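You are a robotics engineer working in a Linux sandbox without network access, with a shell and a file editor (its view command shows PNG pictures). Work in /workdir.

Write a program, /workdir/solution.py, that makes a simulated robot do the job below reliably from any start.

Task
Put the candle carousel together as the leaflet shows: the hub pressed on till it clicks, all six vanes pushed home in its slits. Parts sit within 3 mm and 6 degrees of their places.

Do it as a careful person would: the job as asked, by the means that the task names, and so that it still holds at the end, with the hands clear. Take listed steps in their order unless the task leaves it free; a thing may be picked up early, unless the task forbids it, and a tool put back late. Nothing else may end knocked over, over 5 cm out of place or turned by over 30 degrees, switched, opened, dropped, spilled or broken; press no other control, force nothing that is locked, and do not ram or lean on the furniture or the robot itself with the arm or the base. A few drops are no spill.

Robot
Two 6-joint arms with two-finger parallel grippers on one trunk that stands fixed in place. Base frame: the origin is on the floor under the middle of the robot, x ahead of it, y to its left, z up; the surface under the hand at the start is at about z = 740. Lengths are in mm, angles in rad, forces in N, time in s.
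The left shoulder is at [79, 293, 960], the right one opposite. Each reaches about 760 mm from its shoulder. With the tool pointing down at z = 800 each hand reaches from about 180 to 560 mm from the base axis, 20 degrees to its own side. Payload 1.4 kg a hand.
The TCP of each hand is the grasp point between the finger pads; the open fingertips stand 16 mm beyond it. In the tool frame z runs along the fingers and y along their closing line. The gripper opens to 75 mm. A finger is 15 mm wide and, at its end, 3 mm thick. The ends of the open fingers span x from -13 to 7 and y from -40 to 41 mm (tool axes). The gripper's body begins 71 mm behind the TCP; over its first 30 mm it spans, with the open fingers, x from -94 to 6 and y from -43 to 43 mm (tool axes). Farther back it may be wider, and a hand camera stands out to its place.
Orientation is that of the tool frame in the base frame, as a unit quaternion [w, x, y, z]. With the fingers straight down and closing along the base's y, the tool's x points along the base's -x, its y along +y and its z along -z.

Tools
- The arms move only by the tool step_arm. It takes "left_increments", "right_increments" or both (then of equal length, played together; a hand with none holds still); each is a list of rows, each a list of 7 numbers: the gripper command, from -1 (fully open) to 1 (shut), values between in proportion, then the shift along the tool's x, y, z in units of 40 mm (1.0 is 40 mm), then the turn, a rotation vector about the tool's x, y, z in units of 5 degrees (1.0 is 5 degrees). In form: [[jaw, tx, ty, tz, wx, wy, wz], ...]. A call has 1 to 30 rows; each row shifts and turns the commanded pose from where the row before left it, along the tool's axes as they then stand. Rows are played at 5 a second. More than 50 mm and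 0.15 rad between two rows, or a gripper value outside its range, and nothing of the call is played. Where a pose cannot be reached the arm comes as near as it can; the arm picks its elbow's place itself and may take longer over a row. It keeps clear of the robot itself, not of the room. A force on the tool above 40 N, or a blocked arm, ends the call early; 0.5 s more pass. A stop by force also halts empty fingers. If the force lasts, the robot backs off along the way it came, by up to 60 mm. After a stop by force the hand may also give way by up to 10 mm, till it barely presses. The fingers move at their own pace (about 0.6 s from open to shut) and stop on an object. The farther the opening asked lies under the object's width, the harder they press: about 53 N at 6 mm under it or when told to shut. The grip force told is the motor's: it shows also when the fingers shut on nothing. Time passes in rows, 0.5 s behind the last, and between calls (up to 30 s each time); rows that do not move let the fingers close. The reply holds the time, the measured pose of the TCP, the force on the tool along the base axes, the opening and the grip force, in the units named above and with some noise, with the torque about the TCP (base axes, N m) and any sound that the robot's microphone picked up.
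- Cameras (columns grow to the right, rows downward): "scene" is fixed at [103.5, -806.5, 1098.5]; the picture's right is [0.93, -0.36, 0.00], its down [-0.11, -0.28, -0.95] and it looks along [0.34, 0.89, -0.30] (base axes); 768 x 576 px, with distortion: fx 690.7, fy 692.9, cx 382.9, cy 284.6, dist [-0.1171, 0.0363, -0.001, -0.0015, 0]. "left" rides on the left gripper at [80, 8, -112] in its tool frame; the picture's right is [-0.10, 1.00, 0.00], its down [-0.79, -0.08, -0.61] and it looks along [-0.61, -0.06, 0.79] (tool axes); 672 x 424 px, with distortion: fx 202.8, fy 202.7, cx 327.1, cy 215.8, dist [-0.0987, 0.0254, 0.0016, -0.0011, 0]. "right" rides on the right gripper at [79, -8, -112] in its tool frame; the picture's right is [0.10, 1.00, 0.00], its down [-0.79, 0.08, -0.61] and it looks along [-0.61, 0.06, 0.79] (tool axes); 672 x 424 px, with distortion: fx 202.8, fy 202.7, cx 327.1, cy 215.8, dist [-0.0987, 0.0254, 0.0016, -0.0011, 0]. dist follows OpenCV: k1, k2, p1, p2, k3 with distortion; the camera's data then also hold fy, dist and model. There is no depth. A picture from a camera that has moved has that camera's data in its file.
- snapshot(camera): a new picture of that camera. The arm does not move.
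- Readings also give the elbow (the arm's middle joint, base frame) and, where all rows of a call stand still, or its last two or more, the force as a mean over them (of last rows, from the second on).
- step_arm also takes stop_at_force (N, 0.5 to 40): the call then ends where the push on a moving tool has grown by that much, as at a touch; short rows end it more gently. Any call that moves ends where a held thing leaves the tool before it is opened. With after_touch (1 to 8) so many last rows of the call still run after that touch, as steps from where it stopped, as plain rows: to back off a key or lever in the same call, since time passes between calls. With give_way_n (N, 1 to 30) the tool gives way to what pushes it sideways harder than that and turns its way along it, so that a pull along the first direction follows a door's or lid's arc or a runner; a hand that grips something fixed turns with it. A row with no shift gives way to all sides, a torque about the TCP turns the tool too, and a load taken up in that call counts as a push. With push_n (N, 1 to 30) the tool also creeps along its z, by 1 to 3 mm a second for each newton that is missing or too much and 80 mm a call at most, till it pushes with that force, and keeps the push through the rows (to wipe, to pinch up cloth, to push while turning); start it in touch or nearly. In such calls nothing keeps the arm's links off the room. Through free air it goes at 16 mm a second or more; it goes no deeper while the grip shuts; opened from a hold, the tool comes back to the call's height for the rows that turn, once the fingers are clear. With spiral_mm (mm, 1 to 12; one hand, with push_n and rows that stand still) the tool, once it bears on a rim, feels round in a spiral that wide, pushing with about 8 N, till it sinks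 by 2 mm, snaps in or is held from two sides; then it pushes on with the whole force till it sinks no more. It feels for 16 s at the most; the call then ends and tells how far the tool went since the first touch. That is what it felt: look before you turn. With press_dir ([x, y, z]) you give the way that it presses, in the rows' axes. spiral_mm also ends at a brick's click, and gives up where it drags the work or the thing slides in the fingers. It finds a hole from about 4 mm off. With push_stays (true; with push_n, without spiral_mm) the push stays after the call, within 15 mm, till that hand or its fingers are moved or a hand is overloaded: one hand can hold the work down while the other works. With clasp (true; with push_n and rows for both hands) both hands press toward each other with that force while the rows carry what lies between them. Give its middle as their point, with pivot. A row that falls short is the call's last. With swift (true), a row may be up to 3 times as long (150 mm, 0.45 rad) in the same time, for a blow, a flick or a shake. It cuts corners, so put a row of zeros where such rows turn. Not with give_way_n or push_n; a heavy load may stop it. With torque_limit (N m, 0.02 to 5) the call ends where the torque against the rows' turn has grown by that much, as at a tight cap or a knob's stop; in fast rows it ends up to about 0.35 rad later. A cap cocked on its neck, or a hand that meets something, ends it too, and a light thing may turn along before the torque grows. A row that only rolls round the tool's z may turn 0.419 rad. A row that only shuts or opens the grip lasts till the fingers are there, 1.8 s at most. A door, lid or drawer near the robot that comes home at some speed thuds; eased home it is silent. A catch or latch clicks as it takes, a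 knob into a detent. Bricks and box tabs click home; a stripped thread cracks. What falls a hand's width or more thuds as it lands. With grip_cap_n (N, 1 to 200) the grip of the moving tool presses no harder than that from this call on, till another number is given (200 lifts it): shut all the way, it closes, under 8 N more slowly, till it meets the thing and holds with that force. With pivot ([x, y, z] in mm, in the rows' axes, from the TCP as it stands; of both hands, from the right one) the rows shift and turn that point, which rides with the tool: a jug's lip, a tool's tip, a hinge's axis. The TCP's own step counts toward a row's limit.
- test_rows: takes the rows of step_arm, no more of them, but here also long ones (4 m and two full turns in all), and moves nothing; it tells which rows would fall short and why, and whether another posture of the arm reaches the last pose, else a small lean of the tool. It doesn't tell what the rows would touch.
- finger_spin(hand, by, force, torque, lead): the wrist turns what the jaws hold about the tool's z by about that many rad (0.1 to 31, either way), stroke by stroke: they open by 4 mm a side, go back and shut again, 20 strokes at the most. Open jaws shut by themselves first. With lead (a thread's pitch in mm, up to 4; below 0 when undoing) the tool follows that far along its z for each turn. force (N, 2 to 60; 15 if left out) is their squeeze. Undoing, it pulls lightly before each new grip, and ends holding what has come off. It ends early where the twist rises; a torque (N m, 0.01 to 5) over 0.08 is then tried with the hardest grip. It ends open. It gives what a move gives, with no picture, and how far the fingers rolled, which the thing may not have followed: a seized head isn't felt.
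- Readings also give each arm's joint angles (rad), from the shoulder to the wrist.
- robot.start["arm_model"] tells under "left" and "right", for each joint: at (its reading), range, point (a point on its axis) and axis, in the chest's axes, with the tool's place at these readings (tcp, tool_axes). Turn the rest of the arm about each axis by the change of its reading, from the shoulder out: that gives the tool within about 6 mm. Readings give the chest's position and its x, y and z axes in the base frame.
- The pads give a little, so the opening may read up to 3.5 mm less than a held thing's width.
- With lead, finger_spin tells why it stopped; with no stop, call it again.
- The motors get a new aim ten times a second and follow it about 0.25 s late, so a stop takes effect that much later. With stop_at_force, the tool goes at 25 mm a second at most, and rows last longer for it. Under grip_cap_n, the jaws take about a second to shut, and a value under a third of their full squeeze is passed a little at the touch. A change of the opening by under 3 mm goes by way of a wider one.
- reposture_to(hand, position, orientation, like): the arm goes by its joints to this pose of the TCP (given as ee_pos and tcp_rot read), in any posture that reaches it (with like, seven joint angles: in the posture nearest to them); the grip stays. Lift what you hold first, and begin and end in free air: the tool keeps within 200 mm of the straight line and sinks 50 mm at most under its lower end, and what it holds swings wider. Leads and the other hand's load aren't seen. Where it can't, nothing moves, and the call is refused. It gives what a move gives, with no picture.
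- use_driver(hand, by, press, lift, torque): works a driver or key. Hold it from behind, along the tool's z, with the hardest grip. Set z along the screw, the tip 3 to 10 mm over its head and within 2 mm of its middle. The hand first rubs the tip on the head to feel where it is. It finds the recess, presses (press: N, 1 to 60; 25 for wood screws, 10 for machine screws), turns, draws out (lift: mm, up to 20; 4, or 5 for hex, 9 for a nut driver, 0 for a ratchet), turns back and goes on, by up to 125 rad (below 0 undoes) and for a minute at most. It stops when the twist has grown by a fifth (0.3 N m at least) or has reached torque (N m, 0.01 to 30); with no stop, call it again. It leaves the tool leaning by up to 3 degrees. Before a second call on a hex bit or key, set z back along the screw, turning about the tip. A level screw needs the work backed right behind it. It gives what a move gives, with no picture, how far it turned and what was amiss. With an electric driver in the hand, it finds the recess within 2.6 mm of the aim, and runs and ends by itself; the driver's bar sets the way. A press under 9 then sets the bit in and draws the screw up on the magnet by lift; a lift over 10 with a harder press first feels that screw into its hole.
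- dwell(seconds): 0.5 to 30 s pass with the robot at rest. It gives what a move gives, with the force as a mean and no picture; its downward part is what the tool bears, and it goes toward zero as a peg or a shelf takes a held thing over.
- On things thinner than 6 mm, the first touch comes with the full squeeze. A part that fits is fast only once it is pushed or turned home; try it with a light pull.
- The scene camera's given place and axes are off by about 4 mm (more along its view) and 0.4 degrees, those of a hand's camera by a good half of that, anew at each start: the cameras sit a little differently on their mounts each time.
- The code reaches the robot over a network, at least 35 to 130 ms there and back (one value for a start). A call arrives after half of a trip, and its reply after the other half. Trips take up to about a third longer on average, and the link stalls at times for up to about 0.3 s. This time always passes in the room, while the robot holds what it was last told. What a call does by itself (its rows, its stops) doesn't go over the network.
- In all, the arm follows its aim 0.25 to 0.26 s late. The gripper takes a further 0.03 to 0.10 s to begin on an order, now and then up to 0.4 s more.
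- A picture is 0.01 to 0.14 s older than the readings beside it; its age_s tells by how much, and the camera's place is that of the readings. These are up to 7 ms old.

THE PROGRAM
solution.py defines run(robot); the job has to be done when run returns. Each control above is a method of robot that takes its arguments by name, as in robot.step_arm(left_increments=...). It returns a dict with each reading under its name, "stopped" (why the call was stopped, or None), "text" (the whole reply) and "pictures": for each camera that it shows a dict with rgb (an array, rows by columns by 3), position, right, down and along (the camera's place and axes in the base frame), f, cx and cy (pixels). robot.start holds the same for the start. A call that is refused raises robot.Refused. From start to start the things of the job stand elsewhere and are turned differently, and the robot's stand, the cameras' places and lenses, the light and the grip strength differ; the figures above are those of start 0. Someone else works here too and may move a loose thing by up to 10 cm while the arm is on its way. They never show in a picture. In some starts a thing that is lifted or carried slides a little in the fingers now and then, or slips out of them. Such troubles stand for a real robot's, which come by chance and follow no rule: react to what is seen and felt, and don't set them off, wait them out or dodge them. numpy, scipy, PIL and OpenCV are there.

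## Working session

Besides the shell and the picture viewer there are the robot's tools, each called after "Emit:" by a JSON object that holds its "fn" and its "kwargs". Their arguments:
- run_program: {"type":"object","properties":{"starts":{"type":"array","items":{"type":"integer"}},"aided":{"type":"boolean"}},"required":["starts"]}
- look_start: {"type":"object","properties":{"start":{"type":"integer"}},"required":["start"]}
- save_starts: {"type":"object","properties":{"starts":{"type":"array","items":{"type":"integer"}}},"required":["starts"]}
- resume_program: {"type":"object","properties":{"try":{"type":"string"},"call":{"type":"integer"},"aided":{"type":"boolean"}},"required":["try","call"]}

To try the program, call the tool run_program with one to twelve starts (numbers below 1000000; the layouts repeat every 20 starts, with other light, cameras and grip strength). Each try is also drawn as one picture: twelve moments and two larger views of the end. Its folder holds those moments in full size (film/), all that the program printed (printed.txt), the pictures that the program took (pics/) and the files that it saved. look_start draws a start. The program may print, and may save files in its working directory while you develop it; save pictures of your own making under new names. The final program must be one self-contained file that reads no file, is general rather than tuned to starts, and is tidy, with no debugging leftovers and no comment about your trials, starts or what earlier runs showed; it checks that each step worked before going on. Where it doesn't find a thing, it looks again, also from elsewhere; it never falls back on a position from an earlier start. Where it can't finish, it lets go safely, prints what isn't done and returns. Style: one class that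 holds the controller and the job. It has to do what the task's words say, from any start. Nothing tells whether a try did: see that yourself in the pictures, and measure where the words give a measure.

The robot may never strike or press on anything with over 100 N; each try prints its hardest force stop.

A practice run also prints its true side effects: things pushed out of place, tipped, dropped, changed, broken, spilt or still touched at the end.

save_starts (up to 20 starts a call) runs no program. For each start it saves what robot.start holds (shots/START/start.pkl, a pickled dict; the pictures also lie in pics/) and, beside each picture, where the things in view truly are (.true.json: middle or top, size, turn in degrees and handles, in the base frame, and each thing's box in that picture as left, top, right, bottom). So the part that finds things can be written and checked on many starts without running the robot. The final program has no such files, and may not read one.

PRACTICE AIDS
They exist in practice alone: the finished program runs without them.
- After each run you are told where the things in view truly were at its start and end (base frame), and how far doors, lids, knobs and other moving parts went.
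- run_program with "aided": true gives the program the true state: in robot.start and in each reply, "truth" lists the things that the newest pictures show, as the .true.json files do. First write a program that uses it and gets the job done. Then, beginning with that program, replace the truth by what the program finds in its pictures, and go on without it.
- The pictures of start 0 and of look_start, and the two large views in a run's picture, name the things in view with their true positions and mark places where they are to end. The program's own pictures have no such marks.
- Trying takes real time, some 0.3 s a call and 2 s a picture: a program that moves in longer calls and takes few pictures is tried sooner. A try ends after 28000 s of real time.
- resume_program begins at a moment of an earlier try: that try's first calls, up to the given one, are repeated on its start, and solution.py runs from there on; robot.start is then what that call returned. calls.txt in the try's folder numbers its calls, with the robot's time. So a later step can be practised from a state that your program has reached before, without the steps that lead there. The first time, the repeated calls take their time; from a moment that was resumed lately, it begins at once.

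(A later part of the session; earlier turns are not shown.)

```bash
cd /workdir; sed -n 260,560p solution.py
```

```text
def room_shapes():
    """What the hands keep off, in the base frame: the table, the robot's stand, the room for the leaflet."""
    leaflet = [[x, y, z] for y in (-300, 400) for x, z in [(625, 740), (765, 1010), (900, 1010), (900, 740)]]
    return dict(table=[(box(180, 900, -800, 800, 700, TABLE_TOP), TABLE)],
                stand=[(box(-200, 172, -460, 460, 700, 862), OTHER)], leaflet=[(np.array(leaflet, float), OTHER)])


def gap(ones, others, limit):
    """The least distance between two lists of placed shapes or their guard balls, if it is under the limit."""
    for a, b in product(*([body.balls for body in group if body.balls is not None] for group in (ones, others))):
        limit = min(limit, (length(a[:, None, :3] - b[:, :3]) - a[:, 3:] - b[:, 3]).min())
    a, b = np.array([body.box for body in ones])[:, None], np.array([body.box for body in others])
    bounds = (np.abs(a - b)[..., 0, :] - (a + b)[..., 1, :]).max(-1)
    for i, j in sorted(zip(*np.nonzero(bounds < limit)), key=lambda pair: bounds[pair]):
        for one, two in ((ones[i], others[j]), (others[j], ones[i])) if bounds[i, j] < limit else ():
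            form, points = one.form, apply(inv(one.T) @ two.T, two.form.skin)
            points = points[(np.abs(points - form.centre) < form.half + limit).all(1)]
            heights = form.walls[:, :3] @ points.T + form.walls[:, 3:]
            limit = np.maximum.reduceat(heights, form.cuts).min(initial=limit)
    return limit


# Pictures

COLOURS = np.array([[78, 104, 105], [165, 127, 88], [90, 64, 50], [140, 50, 46], [48, 82, 52], [185, 175, 163],
                    [122, 92, 35], [115, 110, 105], [38, 22, 12], [55, 53, 51], [140, 132, 127]], float)
SPREADS = np.array([[.45, .13, .1], [.4, .1, .15], [.45, .17, .17], [.4, .35, .15], [.5, .25, .2], [.35, .07, .1],
                    [.6, .15, .45], [.6, .1, .12], [.5, .25, .3], [.4, .07, .08], [.9, .3, .25]])


def camera_pose(pic):
    return pose(pic['position'], rotation([pic['right'], pic['down'], pic['along']]))


def project(pic, points):
    """The pixels of points given in the camera's frame."""
    z = np.maximum(points[..., 2], 1e-3)
    x, y = points[..., 0] / z, points[..., 1] / z
    k1, k2, p1, p2, k3 = map(float, pic['dist'])
    r = np.minimum(x * x + y * y, 100)
    gain = 1 + r * (k1 + r * (k2 + r * k3))
    return np.stack([pic['f'] * (x * gain + 2 * p1 * x * y + p2 * (r + 2 * x * x)) + pic['cx'],
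                     pic['fy'] * (y * gain + p1 * (r + 2 * y * y) + 2 * p2 * x * y) + pic['cy']], -1)


def sight_lines(pic, spacing):
    """The unit rays of a grid of pixels, row by row, in the camera's frame."""
    pixels = np.mgrid[:pic['rgb'].shape[0]:spacing, :pic['rgb'].shape[1]:spacing][::-1].reshape(2, -1).T.astype(float)
    lens = np.array([[pic['f'], 0, pic['cx']], [0, pic['fy'], pic['cy']], [0, 0, 1]], float)
    flat = cv2.undistortPoints(pixels[:, None].copy(), lens, np.array(pic['dist'], float))[:, 0]
    return unit(np.c_[flat, np.ones(len(flat))])


def in_view(pic, points):
    uv, (height, width) = project(pic, points), pic['rgb'].shape[:2]
    return (points[..., 2] > .45 * length(points)) & (uv > 4).all(-1) & (uv < [width - 5, height - 5]).all(-1)


def cast(bodies, eye, rays):
    """What each unit ray from the eye meets first."""
    n = len(rays)
    hit = SimpleNamespace(depth=np.full(n, 1e5), body=np.full(n, -1), solid=np.full(n, -1),
                          material=np.full(n, OTHER), normal=np.zeros((n, 3)))
    for i, body in enumerate(bodies):
        origin, local = apply(inv(body.T), eye), rays @ body.T[:3, :3]

        def passing(among, centre, radius):
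            to = centre - origin
            return among[to @ to - np.maximum(local[among] @ to, 0) ** 2 < radius ** 2]

        some = passing(np.arange(n), body.form.centre, body.form.radius)
        for k, (planes, centre, radius, material) in enumerate(body.form.solids if len(some) else ()):
            near = passing(some, centre, radius)
            slope = local[near] @ planes[:, :3].T
            t = -(planes[:, :3] @ origin + planes[:, 3]) / np.where(np.abs(slope) < 1e-9, 1e-9, slope)
            enter = np.where(slope <= -1e-9, t, -1e9)
            depth = enter.max(1)
            first = (depth > 0) & (depth < np.where(slope > -1e-9, t, 1e9).min(1)) & (depth < hit.depth[near])
            near = near[first]
            hit.depth[near], hit.body[near], hit.solid[near], hit.material[near] = depth[first], i, k, material
            hit.normal[near] = planes[enter.argmax(1)[first], :3] @ body.T[:3, :3].T
    return hit


def outline(pic, camera, bodies, targets, spacing=2.5):
    """Points on the visible edges of the target bodies, with the materials on either side."""
    eye, back, rows = camera[:3, 3], inv(camera), [np.zeros((0, 8))]
    for i in targets:
        form, T = bodies[i].form, bodies[i].T
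        A, B = apply(T, form.starts), apply(T, form.ends)
        one, two = (((apply(inv(T), eye) - form.starts) * normals).sum(1) > 0 for normals in form.normals)
        sharp = (form.normals[0] * form.normals[1]).sum(1) < .8
        ahead = np.maximum(apply(back, A)[:, 2], apply(back, B)[:, 2]) > 20
        edges = np.flatnonzero(((one != two) | (one & two & sharp)) & ahead)
        marks = np.r_[0, np.cumsum(pic['f'] * length(unit(A[edges] - eye) - unit(B[edges] - eye)) + 1e-6)]
        steps = np.arange(spacing / 2, marks[-1], spacing)
        k = np.searchsorted(marks, steps) - 1
        share, edges = (steps - marks[k]) / (marks[k + 1] - marks[k]), edges[k]
        way = B[edges] - A[edges]
        rows.append(np.c_[np.full(len(edges), i), form.owner[edges], A[edges] + share[:, None] * way, unit(way)])
    rows = np.vstack(rows)
    rows = rows[in_view(pic, apply(back, rows[:, 2:5]))]
    X, way = rows[:, 2:5], rows[:, 5:]
    far = length(X - eye)
    across = unit(cross(way, X - eye)) * (.5 * far / pic['f'])[:, None]
    a, b = (cast(bodies, eye, unit(X + s * across - eye)) for s in (-1, 1))
    own_a, own_b = ((hit.body == rows[:, 0]) & (hit.solid == rows[:, 1]) for hit in (a, b))
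    keep = (own_a | own_b) & (own_a | (a.depth > far - 3)) & (own_b | (b.depth > far - 3))
    keep &= (a.material != b.material) | (np.abs(a.depth - b.depth) > 8) | ((a.normal * b.normal).sum(1) < .8)
    for hit in (a, b):
        hit.material[(hit.material == WALNUT) & (hit.normal[:, 2] > .9) & (eye[2] - X[:, 2] < .45 * far)] = OTHER  # sheen
    uv = project(pic, apply(back, X))
    normal = unit(project(pic, apply(back, X + .1 * way)) - uv)[:, ::-1] * [-1, 1]
    normal *= np.sign(((project(pic, apply(back, X + across)) - uv) * normal).sum(1))[:, None]
    return SimpleNamespace(frame=np.array([body.frame for body in bodies])[rows[keep, 0].astype(int)], X=X[keep],
                           uv=uv[keep], normal=normal[keep], sides=np.c_[a.material, b.material][keep])


def tone(rgb):
    """Brightness and two hue axes on a log scale."""
    r, g, b = np.moveaxis(np.log(rgb + 12.), -1, 0)
    return np.stack([(r + g + b) / 3, r - g, g - b], -1)


def likeness(shade, material):
    """How well tones fit a material, from 0 to 1."""
    return 1 / (1 + (((shade - tone(COLOURS)[material]) / SPREADS[material]) ** 2).sum(-1) / 6) ** 2


def classify(image):
    """For each material, its share in explaining each pixel's colour."""
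    shade = tone(image)
    fit = np.stack([likeness(shade, m) ** 2 / SPREADS[m].prod() for m in range(len(COLOURS))])
    return (fit / fit.sum(0)).astype(np.float32)


def steps_across(image, edge, reach):
    """The likeliest colour steps along each edge point's normal: their offsets (px) and weights."""
    t = np.arange(-reach - 3, reach + 3.1, .5)
    grid = (edge.uv[:, None] + t[None, :, None] * edge.normal[:, None]).astype(np.float32)
    line = cv2.remap(image, grid[..., 0], grid[..., 1], cv2.INTER_CUBIC, borderMode=cv2.BORDER_REPLICATE).clip(0, 255)
    step = line[:, 6:-4] - line[:, 4:-6] + line[:, 7:-3] - line[:, 3:-7]
    grey = step.mean(-1, keepdims=True)
    size = np.sqrt(grey[..., 0] ** 2 + 2 * ((step - grey) ** 2).sum(-1)) / 3
    shade = tone(line)
    before, after, a, b = shade[:, 1:-9], shade[:, 9:-1], edge.sides[:, :1], edge.sides[:, 1:]
    fit, swapped = likeness(before, a) * likeness(after, b), likeness(before, b) * likeness(after, a)
    weight = np.sqrt(fit) * fit / (fit + swapped) * size ** 2 / (size ** 2 + 25)
    left, middle, right = size[:, :-2], size[:, 1:-1], size[:, 2:]
    weight = np.where((middle >= left) & (middle > right), weight[:, 1:-1], 0)
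    offset = np.where(weight > 0, t[6:-6] + .25 * (left - right) / np.minimum(left - 2 * middle + right, -1e-6), 0)
    best = np.argsort(-weight, axis=1)[:, :4]
    return np.take_along_axis(offset, best, 1), np.take_along_axis(weight, best, 1)


def coarse_match(shares, edge, modes, rng):
    """The mix of image motions (points, 2, modes; unit variance) that best parts the right materials."""
    keep = rng.permutation(np.flatnonzero(edge.sides[:, 0] != edge.sides[:, 1]))[:350]
    if len(keep) < 10:
        return np.zeros(modes.shape[2])
    uv, normal, sides, modes = edge.uv[keep], edge.normal[keep], edge.sides[keep], modes[keep]
    extent, (height, width) = np.sqrt((modes ** 2).sum((1, 2)).mean()), shares.shape[1:]
    tries = np.vstack([np.zeros(modes.shape[2]), rng.normal(size=(3000, modes.shape[2]))])
    for scale in (1, .5, .25, .12, .06):
        blur = float(np.clip(.15 * extent * scale, .7, 5))
        soft = np.stack([cv2.GaussianBlur(share, (0, 0), blur) for share in shares])
        moved = uv + np.einsum('nkm,tm->tnk', modes, tries, optimize=True)
        score = -.003 * len(uv) * (tries ** 2).sum(1)
        for k, sign in enumerate((-1, 1)):
            p = (moved + sign * (1 + blur) * normal + .5).astype(int)
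            x, y = p[..., 0].clip(0, width - 1), p[..., 1].clip(0, height - 1)
            score += (soft[sides[:, k], y, x] - soft[sides[:, 1 - k], y, x]).sum(1)
        best = tries[np.argsort(-score)[:20]]
        tries = np.vstack([best, np.repeat(best, 40, 0) + rng.normal(size=(800, best.shape[1])) * scale * .35])
    return best[0]


def scan(pic, camera, shares, probes, materials, rng):
    """The places (x, y, heading) where points of given materials fit a picture best, the best first."""
    weights = 1 / np.sqrt(np.bincount(materials)[materials])
    back, (height, width) = inv(camera).astype(np.float32), shares.shape[1:]
    probes = probes.astype(np.float32)

    def merit(places, soft):
        x, y, heading = places.astype(np.float32).T[..., None]
        c, s = np.cos(np.radians(heading)), np.sin(np.radians(heading))
        world = np.stack([x + c * probes[:, 0] - s * probes[:, 1], y + s * probes[:, 0] + c * probes[:, 1],
                          probes[:, 2] + 0 * x], -1)
        uv = project(pic, world @ back[:3, :3].T + back[:3, 3]) + 1.5
        u, v = uv[..., 0].clip(0, width + 1).astype(int), uv[..., 1].clip(0, height + 1).astype(int)
        return soft[materials, v, u] @ weights

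    places = rng.uniform([220, -520, -180], [680, 560, 180], (30000, 3))
    for blur, count, spread in ((3, 300, 8), (2, 150, 4), (1, 60, 2), (1, 60, 0)):
        soft = [np.pad(cv2.GaussianBlur(share + .2 * shares[HAND], (0, 0), blur), 1, constant_values=.2)
                for share in shares]
        merits = np.concatenate([merit(some, np.stack(soft)) for some in np.array_split(places, 15)])
        best = places[np.argsort(-merits)[:count]]
        places = np.vstack([best, np.repeat(best, 20, 0) + rng.normal(size=(20 * count, 3)) * spread])
    return best


# The kit

SIDES = ('left', 'right')
OPPOSITE = dict(left='right', right='left')
HOLDERS = ('base', 'block', 'rest')
VANES = [f'vane {k + 1}' for k in range(6)]
PARTS = ['spindle', 'arch', 'candle 1', 'candle 2', 'hub', *VANES, 'finial']
STEPS = [*PARTS[:-1], 'levelling', 'finial']
FRAMES = [*HOLDERS, *PARTS] + [side + piece for side in SIDES for piece in (' shift', ' joints', '', ' camera')]
SPAN = {name: slice(6 * i, 6 * i + 6) for i, name in enumerate(FRAMES)}
UNITS = np.repeat([1, np.pi / 180], 3)

WANDER = np.array([1.5, 1.5, 1.5, .3, .3, .3])           # the tool's error that joint offsets don't explain
SLIDING = np.array([2, .3, 2, .5, 2, .5])                # how a part may shift in the fingers, in the tool's axes
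STIFFNESS = np.array([300, 400, 300, 15, 17, 10]) * 1e3  # of the joints, N mm per rad
MATCH = .46                                              # the share of its edges that shows a thing to be there
LAST_BEARING = -90                                       # where the last vane is left pointing
FAR_BEARING = 4                                          # the farthest round that the right hand gets under a vane
PARKING = dict(left=aim((270, 340, 1030), 0, 15), right=aim((270, -340, 1030), 0, 15))

# (cost, stance) of a hand beside a vane's tip and under its lower edge.
TIP_STANCES = [(abs(stance[1]) / 40, stance) for stance in product((-1, 1), (-20, 0, 20), (10, 25, 40, 55))]
EDGE_STANCES = [(cost + abs(lean - 20) / 300, (sign, tilt, slant, lean)) for sign in (-1, 1) for lean in range(-60, 77, 8)
                for cost, tilt, slant in ((0, 45, 15), (.1, 45, 28), (.2, 50, 40), (1, 50, 55))]

# Where each part lies in its holder.
HOMES = {'spindle': ('block', -40, 15, 6), 'arch': ('block', 0, 95, 10), 'candle 1': ('block', -60, -85, 8),
         'candle 2': ('block', -3, -85, 8), 'hub': ('block', 50, 0, 22), 'finial': ('block', 55, -85, 14),
         **{name: ('rest', (-56.4, 51.6)[k // 3], 63.5 * (k % 3 - 1), 22) for k, name in enumerate(VANES)}}


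def part_kind(colour, lying, holds, seats, depth, side='left', stored=np.eye(4), play=(.7, .7, .2, 2, 2, 0), turns=24,
              gates=(), force=6, droop=np.eye(4), deep=16):
    """How a kind of part is handled.

    lying: its poses on a flat surface; holds: (tool pose on it, width, cost); seats: (frame, its pose there);
    depth: how far its foot goes into the seat; side: the hand for it; stored, play: how, and how loosely, it lies in
    its holder; turns: in how many turns about its z it is the same; gates: where it is threaded before its foot goes
    in (how far out it is then, and at what height on it); force: the hardest push it may need; droop: how it sinks
    in its seat; deep: how far the fingertips reach past a hold where there is room.
    """
    holds = [(T @ at(0, 0, reach - 16), width, cost + (deep - reach) / 3)
             for T, width, cost in holds for reach in {deep, 6, 3, 1}]
    gates = [*gates, (depth, 0)]
    return SimpleNamespace(colour=colour, lying=lying, holds=sorted(holds, key=lambda hold: hold[2]), seats=seats,
                           depth=depth, side=side, stored=stored, play=play, gates=gates, entry=gates[0][0],
                           turns=[rz(360 * k / turns) for k in range(turns)], force=force, droop=droop)


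KINDS = dict(
    spindle=part_kind(
        WHITE, [at(0, 0, 33.5) @ ry(101.5) @ at(0, 0, -22) @ rz(spin) for spin in (0, 60)],
        [(aim((0, 0, z), 0, lean), 5, (z + lean - 150) / 200)
         for z, lean in ((130, 20), (130, 30), (130, 40), (150, 20), (150, 30), (150, 45), (130, 60))],
        [('base', at(0, 0, 7))], depth=14, play=(.5, .5, .2, 1.2, 1.2, 3)),
    arch=part_kind(
        WOOD, [at(0, 0, 7.5) @ rx(88.5) @ at(0, 0, -85)],
        [(aim((x, 0, z), 90, lean), 16, .4) for x in (-50, 50) for z, lean in ((58, 62), (63, 65), (68, 68))]
        + [(aim((0, 0, 138), 0, lean) @ at(0, 0, 4), 18, 0) for lean in (-20, 0, 20, 40)]
        + [(aim((-x, 0, z), 0, lean) @ at(0, 0, 5), 11.6, .2) for x, z, lean in ((40, 117, 35), (50, 80, 30))],
        [('base', at(0, 0, 10))], depth=11, play=(.7, .7, .2, 1.5, .5, .7), turns=2, gates=[(46, 127)], force=10, deep=7),
    candle=part_kind(
        WHITE, [at(0, 0, 7) @ ry(90) @ at(0, 0, -31)],
        [(aim((0, 0, 46), 0, lean), 14, abs(lean - 40) / 100) for lean in (25, 35, 45, 55)] + [(aim((0, 0, 46), 0, 65), 14, 1)],
        [('base', at(0, y, 22)) for y in (-64.5, 64.5)], depth=13, turns=72),
    hub=part_kind(
        RED, [np.eye(4), at(0, 0, 24) @ ry(90) @ at(0, 0, -12)],
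        [(aim((0, 0, 16), 30, lean), 48, lean / 40) for lean in (10, 15, 20, 25, 30, 40)],
        [('spindle', at(0, 0, 164))], depth=12, play=(2, 2, .2, .2, .2, 3), turns=6, force=14, deep=11),
    vane=part_kind(
        WOOD, [at(0, 0, 2) @ FLAT],
        [(inv(FLAT) @ rx(roll) @ aim((x, 0, 0), 180, lean), width, abs(lean - 15) / 40 + abs(roll) / 15 + (16 - x) / 10)
         for x, width in ((16, 31), (2, 24.5)) for lean in (-10, 0, 8, 15, 22) for roll in (0, 6, 12)],
        [('hub', slit(k) @ at(-12.5, 0, 0) @ ry(90)) for k in range(6)], depth=12.5, side='right', stored=FLAT,
        play=(1.5, 2, .1, .2, .2, 2.5), turns=1, force=4, droop=rx(3.5) @ ry(3.2), deep=11),
    finial=part_kind(
        GREEN, [at(0, 0, 8.2) @ ry(90) @ at(0, 0, -21)],
        [(aim((0, 0, 19.5), 0, lean), 16.5, lean / 100) for lean in (15, 25, 35)]
        + [(aim((0, 0, 19.5), 0, lean), 16.5, 1) for lean in (50, 65)],
        [('hub', at(0, 0, 16))], depth=8, force=4, deep=6))


def kind_of(name):
    return KINDS[name.split()[0]]


class Trouble(Exception):
    """A step has not worked."""


class Carousel:
    """The controller and the job."""

    def __init__(self, robot):
        self.robot, self.now, self.rng = robot, dict(robot.start), np.random.default_rng(0)
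        self.forms = {name: shape(pieces, grain) for shapes, grain in ((kit_shapes(), 5), (robot_shapes(), 8))
                      for name, pieces in shapes.items()}
        self.room = [placed(shape(pieces, 300), np.eye(4), name) for name, pieces in room_shapes().items()]
        self.tree, self.mean, self.cov = {}, np.zeros(6 * len(FRAMES)), np.zeros((6 * len(FRAMES),) * 2)
```

```bash
cd /workdir && sed -n 560,1075p solution.py
```

```text
        self.tree, self.mean, self.cov = {}, np.zeros(6 * len(FRAMES)), np.zeros((6 * len(FRAMES),) * 2)
        self.arms, self.seats, self.origins = {}, {}, {}
        self.done, self.missed, self.clicked = dict.fromkeys(STEPS, False), set(), False
        for side in SIDES:
            self.add_arm(side)
        for name, (holder, *point) in HOMES.items():
            kind = kind_of(name)
            self.hang(name, holder, at(*point) @ kind.stored, kind.play, inv(kind.stored))

    def add_arm(self, side):
        """An arm truly stands at its readings plus unknown joint offsets, shifted so as to be right mid-table."""
        links = arm_links(self.now['arm_model'][side], np.array([0, 0, 960.]))
        self.arms[side] = SimpleNamespace(links=links, q=links.rest, command=links.rest, sag=np.zeros(6),
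                                          jaw=-1., stopped_at=0)
        self.hang(side + ' shift', None, np.eye(4), (4, 4, 4, 0, 0, 0))
        self.hang(side + ' joints', side + ' shift', None, np.zeros(6))
        self.hang(side, side + ' joints', np.eye(4), WANDER)
        self.hang(side + ' camera', side, inv(links.tool) @ camera_pose(self.now['pictures'][side]),
                  (2, 2, 2, .25, .25, .25))
        _, points, axes = forward(links, links.rest)
        effect = np.zeros((len(self.mean), 6))
        effect[SPAN[side + ' joints']] = np.eye(6)
        effect[SPAN[side + ' shift']][:3] = -cross(axes, links.tool[:3, 3] - [0, 0, 80] - points).T
        self.cov += effect * np.radians([.7, 1, 1.2, 4, 3, 2]) ** 2 @ effect.T

    # The tree of frames and its filter

    def hang(self, name, parent, local, spread, about=np.eye(4)):
        """Makes a frame the child of another, with a fresh uncertainty."""
        self.tree[name] = parent, local
        self.mean[SPAN[name]] = self.cov[SPAN[name]] = self.cov[:, SPAN[name]] = 0
        self.doubt(name, spread, about)

    def doubt(self, name, spread, about=np.eye(4)):
        """Adds to a frame's uncertainty: shifts along and turns about the axes of a pose in that frame."""
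        effect = twists(about) * UNITS * spread
        self.cov[SPAN[name], SPAN[name]] += effect @ effect.T

    def rock(self, scale):
        """The arch and the rotor lean together, most easily across the arch; the rotor turns and its vanes have play."""
        effect = np.zeros((len(self.mean), 2))
        for name in ('spindle', 'arch'):
            effect[SPAN[name]] = twists(self.where('base', name) @ at(0, 0, 10))[:, 3:5] * np.radians([1.2, .7])
        self.cov += scale ** 2 * effect @ effect.T
        self.doubt('spindle', scale * np.array([.1, .1, .3, .3, .3, 3]))
        self.doubt('arch', scale * np.array([.2, .2, .7, .3, .3, .2]))
        for name in VANES:
            if self.tree[name][0] == 'hub':
                self.doubt(name, scale * np.array([.1, .1, .3, 2.5, 1.5, 2]), at(0, 0, 6))

    def loosen(self, name, scale=1):
        """Allows for the ways in which a thing can have moved unseen."""
        parent = self.tree[name][0]
        if parent in SIDES:
            self.doubt(name, scale * SLIDING, self.where(parent, name))
        elif name in HOLDERS:
            self.doubt(name, scale * np.array([4, 4, 0, 0, 0, 3]))
        elif self.arched() and parent in ('base', 'spindle') and name in ('spindle', 'arch', 'hub'):
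            self.rock(scale)
        else:
            self.doubt(name, scale * np.array([1.3, 1.3, 1.3, 2, 2, 2]))

    def arched(self):
        return self.tree['arch'][0] == self.tree['spindle'][0] == 'base'

    def settle(self, spin=0):
        """The loose arch and the rotor in it fall back nearly upright when nothing pushes them."""
        if self.arched():
            heading = bearing(self.where('spindle', 'base')[:3, 0]) + spin
            self.hang('spindle', 'base', pose(self.seats['spindle'][1][:3, 3]) @ rz(heading), (.2, .2, 0, 0, 0, 0))
            self.hang('arch', *self.seats['arch'], (.2, .2, 0, 0, 0, .2))
            self.rock(1)

    def belief(self):
        return dict(self.tree), self.mean.copy(), self.cov.copy()

    def revert(self, belief):
        self.tree, self.mean, self.cov = dict(belief[0]), belief[1].copy(), belief[2].copy()

    def lineage(self, name):
        """A frame and those it rides on; a holder that is not yet found ends the list without a None."""
        return [name] + self.lineage(self.tree[name][0]) if name in self.tree else [name]

    def known(self):
        return [name for name in [*HOLDERS, *PARTS] if self.lineage(name)[-1] is None]

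    def riders(self, frame):
        return [name for name in self.known() if frame in self.lineage(name)]

    def error(self, name):
        x = self.mean[SPAN[name]]
        return pose(x[:3], turn(x[3:]))

    def chain(self, name):
        """A frame's pose, and the twist that each number of the state gives it."""
        if name is None:
            return np.eye(4), np.zeros((6, len(self.mean)))
        (parent, local), span = self.tree[name], SPAN[name]
        T, effect = self.chain(parent)
        if local is None:
            arm = self.arms[name.split()[0]]
            tool, points, axes = forward(arm.links, arm.q + self.mean[span])
            effect[:, span] = np.c_[cross(apply(T, points), axes), axes].T
            return T @ tool, effect
        effect[:, span] = twists(T @ local @ pose(self.mean[span][:3]))
        return T @ local @ self.error(name), effect

    def where(self, name, frame=None):
        return inv(self.chain(frame)[0]) @ self.chain(name)[0]

    def limbs(self, side, q, opening):
        """The bodies of an arm at given readings."""
        flange, points, axes = forward(self.arms[side].links, q + self.mean[SPAN[side + ' joints']])
        shift = self.error(side + ' shift')
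        tool = shift @ flange @ self.error(side)
        poses = dict(finger=tool @ at(0, opening / 2, 0), thumb=tool @ at(0, -opening / 2, 0), palm=tool, lens=tool)
        for i, name in ((3, 'wrist'), (2, 'forearm'), (1, 'upper')):
            along = unit(points[i + 1] - points[i])
            poses[name] = shift @ pose(points[i], np.transpose([cross(axes[i], along), axes[i], along]))
        balls = dict(palm=guard(self.arms[side].links, q))
        return [placed(self.forms[name], T, side if i < 2 else side + ' arm', balls.get(name))
                for i, (name, T) in enumerate(poses.items())]

    def body(self, name, T):
        return placed(self.forms[name.split()[0]], T, name)

    def bodies(self):
        arms = [limb for side in SIDES for limb in self.limbs(side, self.arms[side].q, self.now[side + '_opening'])]
        return [self.body(name, self.where(name)) for name in self.known()] + self.room + arms

    def read_joints(self, side, q):
        """Takes new readings; what was learnt of the tool's small error fades as it moves away."""
        arm, span = self.arms[side], SPAN[side]
        distance, angle = apart(forward(arm.links, arm.q)[0], forward(arm.links, q)[0])
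        keep = np.exp(-(distance + 2.5 * angle) / 400)
        self.mean[span] *= keep
        self.cov[span] *= keep
        self.cov[:, span] *= keep
        self.doubt(side, WANDER * np.sqrt(1 - keep ** 2))
        arm.q = q

    # Seeing

    def snap(self, side):
        """Takes a picture. The axes that come with it tell the hand's turn more finely than the joints' readings do."""
        pic, arm = self.robot.snapshot(camera=side)['pictures'][side], self.arms[side]
        axes = (camera_pose(pic) @ inv(self.tree[side + ' camera'][1]))[:3, :3]
        q = inverse(arm.links, pose(self.now[side + '_ee_pos'], axes), arm.q)
        self.read_joints(side, arm.q if q is None else q)
        return self.prepare(pic, side)

    @staticmethod
    def prepare(pic, side):
        image = cv2.GaussianBlur(pic['rgb'].astype(np.float32), (0, 0), .6)
        return {**pic, 'camera': side + ' camera', 'image': image, 'shares': classify(image)}

    def image_motion(self, pic, frames, X):
        """How points that ride on frames move in a picture with each number of the state."""
        camera, own = self.chain(pic['camera'])
        Q = apply(inv(camera), X)
        slope = np.stack([project(pic, Q + 1e-3 * e) - project(pic, Q) for e in np.eye(3)], -1) @ camera[:3, :3].T * 1e3
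        slope = np.concatenate([slope, cross(X[:, None], slope)], -1)
        motion = np.zeros((len(X), 2, len(self.mean)))
        for name in set(frames):
            motion[frames == name] = slope[frames == name] @ (self.chain(name)[1] - own)
        return motion

    def edges(self, pic, names):
        """The named frames' edges in a picture, but for those in the deep shade between nearly shut fingers."""
        bodies = self.bodies()
        edge = outline(pic, self.where(pic['camera']), bodies, [i for i, b in enumerate(bodies) if b.frame in names])
        for side in SIDES:
            if self.held(side) and self.now[side + '_opening'] < 25:
                shaded = (np.abs(apply(inv(self.where(side)), edge.X) - [-15, 0, -30]) < [30, 12, 33]).all(1)
                edge = SimpleNamespace(**{key: values[~shaded | (edge.frame == side)] for key, values in vars(edge).items()})
        edge.motion = self.image_motion(pic, edge.frame, edge.X)
        edge.slope = np.einsum('nk,nks->ns', edge.normal, edge.motion)
        edge.doubt = np.sqrt(np.abs(((edge.slope @ self.cov) * edge.slope).sum(1)))
        return edge

    def fit(self, pic, names):
        """Corrects the state by the named frames' edges. Tells for each how many points show and how they match."""
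        prior, edge, identity = self.mean.copy(), self.edges(pic, names), np.eye(len(self.mean))
        if len(edge.X) >= 10 and np.percentile(edge.doubt, 85) > 2.5:
            values, vectors = np.linalg.eigh(self.cov)
            root = vectors * np.sqrt(values.clip(0))
            moves = edge.motion.reshape(-1, len(prior)) @ root
            modes = root @ np.linalg.eigh(moves.T @ moves)[1][:, -7:]
            self.mean += modes @ coarse_match(pic['shares'], edge, edge.motion @ modes, self.rng)
            edge = self.edges(pic, names)
        for last, scales in enumerate(((1, .8, .6, .5, .4), (.35, .25, .15, 0))):
            edge = self.edges(pic, names) if last else edge
            if len(edge.X) < 10:
                self.mean = prior
                return {}
            gates, start = np.minimum(1.3 * edge.doubt, 3), self.mean.copy()
            offsets, weights = steps_across(pic['image'], edge, np.ceil(2.5 * max(1, scales[0] * gates.max())))
            _, which, counts = np.unique(edge.frame, return_inverse=True, return_counts=True)
            for scale in scales:
                gate, shift = np.maximum(scale * gates, .7), edge.slope @ (self.mean - start)
                odds = weights * np.exp(-.5 * ((offsets - shift[:, None]) / gate[:, None]) ** 2)
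                seen = (odds * offsets).sum(1) / (odds.sum(1) + 1e-12)
                match = odds.sum(1) / (odds.sum(1) + .05)
                weighted = edge.slope.T * (match / (2 * gate ** 2 * (1 + counts[which] / 100)))
                after = np.linalg.solve(identity + self.cov @ weighted @ edge.slope, self.cov)
                self.mean = prior + after @ weighted @ (seen + edge.slope @ (start - prior))
        self.cov = (after + after.T) / 2
        telling = edge.sides[:, 0] != edge.sides[:, 1]
        return {name: ((telling & (edge.frame == name)).sum(), match[telling & (edge.frame == name)].mean())
                for name in set(edge.frame[telling])}

    @staticmethod
    def quality(matches):
        counts, scores = np.array([*matches.values(), (20, 0)]).T
        return counts @ scores / counts.sum()

    def study(self, pic):
        """Learns from a picture. Tells how well each thing that should show in it matches."""
        before = self.belief()
        matches = self.fit(pic, self.known())
        if self.quality(matches) < MATCH:
            first = self.belief()
            self.revert(before)
            self.doubt(pic['camera'].split()[0], 6 * WANDER)
            wider, again = self.belief(), self.fit(pic, self.known())
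            if self.quality(again) > self.quality(matches) + .2:
                before, matches = wider, again
            else:
                self.revert(first)
        scores = {name: score for name, (count, score) in matches.items() if count >= 15}
        if min(scores.values(), default=1) < MATCH:
            self.revert(before)
            self.fit(pic, [name for name in self.known() if scores.get(name, 1) >= MATCH])
        return scores

    def look(self, side, *needed):
        """Looks with a hand's camera. A needed thing that matches badly is sought close by."""
        pic = self.snap(side)
        scores = self.study(pic)
        for name in needed:
            if scores.get(name, 1) < MATCH + .1:
                before = self.belief()
                self.loosen(name, 3)
                riders = self.riders('spindle' if self.tree[name][0] == 'spindle' else name)
                score = self.fit(pic, riders).get(name, (0, 0))[1]
                if score > max(scores[name] + .2, MATCH + .1):
                    scores[name] = score
                else:
                    self.revert(before)
                if scores[name] < MATCH - .1 and name != self.held(OPPOSITE[side]):
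                    self.done[name] = False
                    self.missed.add(name)
                    raise Trouble(f'the {name} is not where it was')
        return scores

    def find(self, pic, name):
        """Searches a whole picture for a holder with all that it carries."""
        before, best = self.belief(), (.65, None)
        self.hang(name, None, at(0, 0, TABLE_TOP), np.zeros(6))
        group, eye = [self.body(rider, self.where(rider)) for rider in self.riders(name)], np.array([0, 0, 9000.])
        size = np.abs(group[0].form.skin).max(0) + 14
        rays = unit(np.c_[self.rng.uniform(-size, size, (6000, 3))[:, :2], np.full(6000, TABLE_TOP)] - eye)
        hit = cast(group, eye, rays)
        materials = np.where(hit.body < 0, TABLE, hit.material)
        probes = eye + rays * np.minimum(hit.depth, (TABLE_TOP - eye[2]) / rays[:, 2])[:, None]
        some = np.concatenate([np.flatnonzero(materials == m)[:int(1.5 * (materials == m).sum() ** .5)]
                               for m in set(materials)])
        x, y, heading = scan(pic, self.where(pic['camera']), pic['shares'], probes[some], materials[some], self.rng)[0]
        for flip in (0, 90, 180, 270):
            self.revert(before)
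            self.hang(name, None, at(x, y, TABLE_TOP) @ rz(heading + flip), (100, 100, 0, 0, 0, 30))
            corners = apply(self.where(name), box(-60, 60, -60, 60, 20, 20))
            pins = self.image_motion(pic, np.array([name] * 8), corners).reshape(16, -1)
            self.cov -= self.cov @ pins.T @ np.linalg.solve(pins @ self.cov @ pins.T + 150 * np.eye(16), pins @ self.cov)
            best = max(best, (self.quality(self.fit(pic, self.riders(name))), self.belief()), key=lambda b: b[0])
        self.revert(best[1] or before)
        return best[1] is not None

    def find_part(self, pic, name):
        """Searches a picture for a part that has fallen: a patch of its colour where the known things have none."""
        kind, camera, before, best = kind_of(name), self.where(pic['camera']), self.belief(), (.68, None)
        self.hang(name, 'astray', np.eye(4), np.zeros(6))
        shares, rays = pic['shares'][kind.colour, ::2, ::2], sight_lines(pic, 2) @ camera[:3, :3].T
        hit = cast(self.bodies(), camera[:3, 3], rays)
        points, astray = camera[:3, 3] + rays * hit.depth[:, None], self.belief()
        explained = cv2.dilate(np.isin(hit.material, (kind.colour, HAND)).reshape(shares.shape).astype(np.uint8), None)
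        near = (np.abs(points - [420, 0, 755]) < [220, 560, 25]).all(1).reshape(shares.shape)
        patches = cv2.connectedComponents(((shares > .5) & near & (explained == 0)).astype(np.uint8))[1].ravel()
        areas = np.bincount(patches, (patches > 0) * (2 * hit.depth / pic['f']) ** 2)
        for patch, lying, heading in product(np.argsort(-areas)[:3], kind.lying, range(0, 360, 30)):
            if areas[patch] > 60:
                self.revert(astray)
                spot = np.median(points[patches == patch], 0)
                self.hang(name, None, at(*spot) @ rz(heading) @ lying, (9, 9, 3, 4, 4, 12), inv(lying))
                count, score = self.fit(pic, [name]).get(name, (0, 0))
                best = max(best, (score * count / (count + 3), self.belief()), key=lambda b: b[0])
        self.revert(best[1] or before)
        return best[1] is not None

    def find_heading(self, pic):
        """Searches a picture for the way in which the rotor has turned."""
        before, best = self.belief(), (0, self.belief())
        for spin in range(0, 360, 20):
            self.revert(before)
            self.settle(spin)
            self.doubt('spindle', (0, 0, 0, 0, 0, 7))
            merit = self.quality(self.fit(pic, self.riders('spindle'))) + .03 * np.cos(np.radians(spin))
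            best = max(best, (merit, self.belief()), key=lambda b: b[0])
        self.revert(best[1])

    # Moving

    def rows(self, side, commands):
        """The rows that take an arm's command through joint postures."""
        arm, rows = self.arms[side], []
        T = forward(arm.links, arm.command)[0]
        for q in commands:
            distance, angle = apart(T, forward(arm.links, q)[0])
            for posture in np.linspace(arm.command, q, 2 + int(max(distance / 40, angle / 7)))[1:]:
                U = forward(arm.links, posture)[0]
                step, T = inv(T) @ U, U
                rows.append(np.r_[arm.jaw, step[:3, 3] / 40, np.degrees(rotvec(step[:3, :3])) / 5].tolist())
            arm.command = q
        return rows

    def send(self, commands, rest):
        """Commands one arm or both through their joint postures, then lets them stand for some rows."""
        rows = {side: self.rows(side, path) for side, path in commands.items()}
        count = max(map(len, rows.values())) + rest
        for side in rows:
            rows[side] += [[self.arms[side].jaw, 0, 0, 0, 0, 0, 0]] * (count - len(rows[side]))
        for i in range(0, count, 30):
            reply = self.robot.step_arm(**{side + '_increments': rows[side][i:i + 30] for side in rows})
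            self.now.update(reply)
            self.clicked |= self.arched() and any(word in str(reply.get('heard')) for word in ('snap', 'click'))
            for side in rows:
                q = np.array(reply[side + '_joint angles'])[JOINTS]
                tool, points, axes = forward(self.arms[side].links, q)
                q += np.linalg.pinv(cross(axes, tool[:3, 3] - points).T) @ (reply[side + '_ee_pos'] - tool[:3, 3])
                self.read_joints(side, q)
            if reply['stopped'] or 'out of reach' in reply['text']:
                for arm in map(self.arms.get, rows):
                    arm.command, arm.stopped_at = arm.q, reply['time_s']
                raise Trouble(f'a move was stopped: {reply["stopped"] or "out of reach"}')

    def drive(self, side, path, load=None):
        """Leads an arm along postures, aiming past each by what weight and friction keep it short.

        A move through free air (no load) teaches that amount. A load is a further bend of the joints.
        """
        arm = self.arms[side]
        self.send({side: [q + arm.sag + (0 if load is None else load) for q in path]}, 1)
        if load is None:
            for _ in range(3):
                if np.abs(path[-1] - arm.q).max() > .015:
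                    self.send({side: []}, 3)
            arm.sag = arm.sag + .6 * np.clip(path[-1] - arm.q, -.012, .012)

    def posture(self, side, T, seed=None):
        """The readings at which the tool truly stands at a pose, or None."""
        links, offsets = self.arms[side].links, self.mean[SPAN[side + ' joints']]
        flange = inv(self.error(side + ' shift')) @ T @ inv(self.error(side))
        q = inverse(links, flange, links.rest if seed is None else seed + offsets)
        return None if q is None else q - offsets

    def leeway(self, side, q):
        """How far an arm is from its limits, as read and in truth; a large error also shortens its reach."""
        links, shift = self.arms[side].links, length(self.mean[SPAN[side + ' shift']][:3])
        return -1 if q is None else min(slack(links, q), slack(links, q + self.mean[SPAN[side + ' joints']]),
                                        q[2] - .45 - shift / 110)

    def follow(self, side, poses, load=None):
        """Moves the tool through poses, one in each row."""
        path = [self.arms[side].q]
        for T in poses:
            path.append(self.posture(side, T, path[-1]))
            if self.leeway(side, path[-1]) < min(0, self.leeway(side, path[0]) - .03):
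                raise Trouble(f'the {side} hand cannot reach that far')
        self.drive(side, path[1:], load)

    def glide(self, side, T, pace=8, load=None):
        """Moves the tool along a straight line, by the pace in each row."""
        start = self.where(side)
        distance, angle = apart(start, T)
        shares = np.linspace(0, 1, 2 + int(max(distance / pace, angle / 3)))[1:]
        self.follow(side, [between(start, T, share) for share in shares], load)

    def steer(self, side, T, within, point=(0, 0, 0), way=None):
        """Brings the tool to a pose, till a point in its frame is close to where it should be, chiefly across a way."""
        way, start, sag = T[:3, 2] if way is None else way, self.where(side), self.arms[side].sag
        for attempt in range(6):
            self.glide(side, T, 6)
            miss = apply(self.where(side), point) - apply(T, point)
            if length(miss - .6 * (miss @ way) * way) < within:
                return
            if attempt and length(miss) > 6:
                self.arms[side].sag = sag
                self.glide(side, start, 6)
                raise Trouble(f'something is in the way of the {side} hand')

    def ease(self, goals, rows):
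        """Moves both tools together by a short way, each to a pose at which it pushes with a force."""
        commands = {}
        for side, (T, force) in goals.items():
            arm, q = self.arms[side], self.posture(side, T, self.arms[side].q)
            if q is None:
                raise Trouble(f'the {side} hand cannot reach that far')
            commands[side] = np.linspace(arm.command, q + arm.sag + self.bend(side, force, T[:3, 3]), rows + 1)[1:]
        self.send(commands, 0)

    def bend(self, side, force, point):
        """How far the joints yield when the arm pushes with a force at a point."""
        _, points, axes = forward(self.arms[side].links, self.arms[side].q + self.mean[SPAN[side + ' joints']])
        return cross(axes, point - apply(self.error(side + ' shift'), points)) @ force / STIFFNESS

    def set_opening(self, side, opening, rows=3):
        jaw = float(np.clip(1 - opening / 37.5, -1, 1))
        if abs(jaw - self.arms[side].jaw) > .01:
            self.arms[side].jaw = jaw
            self.send({side: []}, rows)

    def held(self, side):
        return next((name for name in PARTS if self.tree[name][0] == side), None)

    def obstacles(self, side, *but):
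        return [body for body in self.bodies() if body.frame not in (side, side + ' arm', self.held(side), *but)]

    def clearance(self, side, q, opening, obstacles, load=None, limit=25):
        """How near an arm, and a part that it carries, comes to the obstacles at a posture."""
        own = self.limbs(side, q, opening)[:-1]
        if load:
            own.append(self.body(load, own[2].T @ self.tree[load][1] @ self.error(load)))
        return gap(own, obstacles, limit)

    def route(self, side, goal):
        """The postures by which an arm gets to a goal and keeps clear, drawn back and raised at either end if need be."""
        arm, obstacles, load = self.arms[side], self.obstacles(side), self.held(side)
        opening = self.now[side + '_opening']
        ends = [(forward(arm.links, q)[0], self.clearance(side, q, opening, obstacles, load)) for q in (arm.q, goal)]
        if ends[1][1] < 0:
            return None

        def steps(a, b):
            distance, angle = apart(forward(arm.links, a)[0], forward(arm.links, b)[0])
            rows = int(np.ceil(max(distance / 22, angle / 4.5, np.abs(b - a).max() / .08) - 1e-6))
            shares = np.linspace(0, 1, rows + 2 if rows else 1)[1:, None]
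            return list(a + (b - a) * shares ** 2 * (3 - 2 * shares))

        @cache
        def margin(a, b):
            least = 0
            for q in steps(np.array(a), np.array(b)):
                T = forward(arm.links, q)[0]
                wanted = min(22, *(room - 2 + .15 * apart(T, end)[0] for end, room in ends))
                least = min(least, self.clearance(side, q, opening, obstacles, load, wanted) - wanted)
                if least < -max(1, .6 * wanted):
                    return -np.inf
            return least

        def ways_out(q):
            backs = [inverse(arm.links, forward(arm.links, q)[0] @ at(0, 0, -back), q) for back in (0, 25, 60)]
            return [(up + .1 * i, [back, back - up * np.eye(6)[1]]) for i, back in enumerate(backs)
                    for up in (0, .12, .25, .45) if i == 0 or self.leeway(side, back) > 0]

        options = [(a + b + len(middle) / 2, [arm.q, *first, *middle, *last[::-1], goal]) for (a, first), (b, last), middle
                   in product(ways_out(arm.q), ways_out(goal), ([], [self.posture(side, PARKING[side])]))]
        best = np.inf, None
        for cost, vias in sorted(options, key=lambda option: option[0]):
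            legs = [(tuple(a), tuple(b)) for a, b in zip(vias, vias[1:])]
            for leg in legs[:2] + legs[-2:] + legs[2:-2]:
                cost -= margin(*leg) / 8 if cost < best[0] else 0
            best = min(best, (cost, vias), key=lambda b: b[0])
        return best[1] and [q for a, b in zip(best[1], best[1][1:]) for q in steps(a, b)]

    def travel(self, side, T, opening=None):
        """Takes a hand to a pose by a free way; an empty hand that bars all ways is parked first.

        The fingers take a new opening before they set out, or on arrival where that leaves more room.
        """
        arm, goal, other = self.arms[side], self.posture(side, T), OPPOSITE[side]
        if self.leeway(side, goal) < 0:
            raise Trouble(f'the {side} hand cannot reach its place')
        if opening is not None:
            things = self.obstacles(side, other, other + ' arm')
            self.set_opening(side, max((opening, 37.5 * (1 - arm.jaw)), key=lambda width: min(
                self.clearance(side, q, width, things, limit=15) for q in (arm.q, goal))))
        path = self.route(side, goal)
        if path is None and T is not PARKING[side] and not self.held(other):
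            self.park(other)
            path = self.route(side, goal)
        if path is None:
            raise Trouble(f'the {side} hand has no free way')
        if arm.stopped_at:
            arm.command, arm.sag, arm.stopped_at = arm.q, np.zeros(6), 0
        if path:
            self.drive(side, path)
        if opening is not None:
            self.set_opening(side, opening)

    def park(self, side):
        if apart(self.where(side), PARKING[side])[0] > 30:
            self.travel(side, PARKING[side])

    def make_room(self, side, poses):
        """Parks the other hand if it stands near any of the poses that a hand is to take."""
        other = OPPOSITE[side]
        limbs = self.limbs(other, self.arms[other].q, 75)
        for T in poses:
            q = self.posture(side, T)
            if q is not None and self.clearance(side, q, 60, limbs, self.held(side), 20) < 20:
                return self.park(other)

    # Choosing

    def best_pose(self, side, options, opening, obstacles):
        """Of (cost, tool poses, result), the merit and result of that which leaves most room at its poses."""
```

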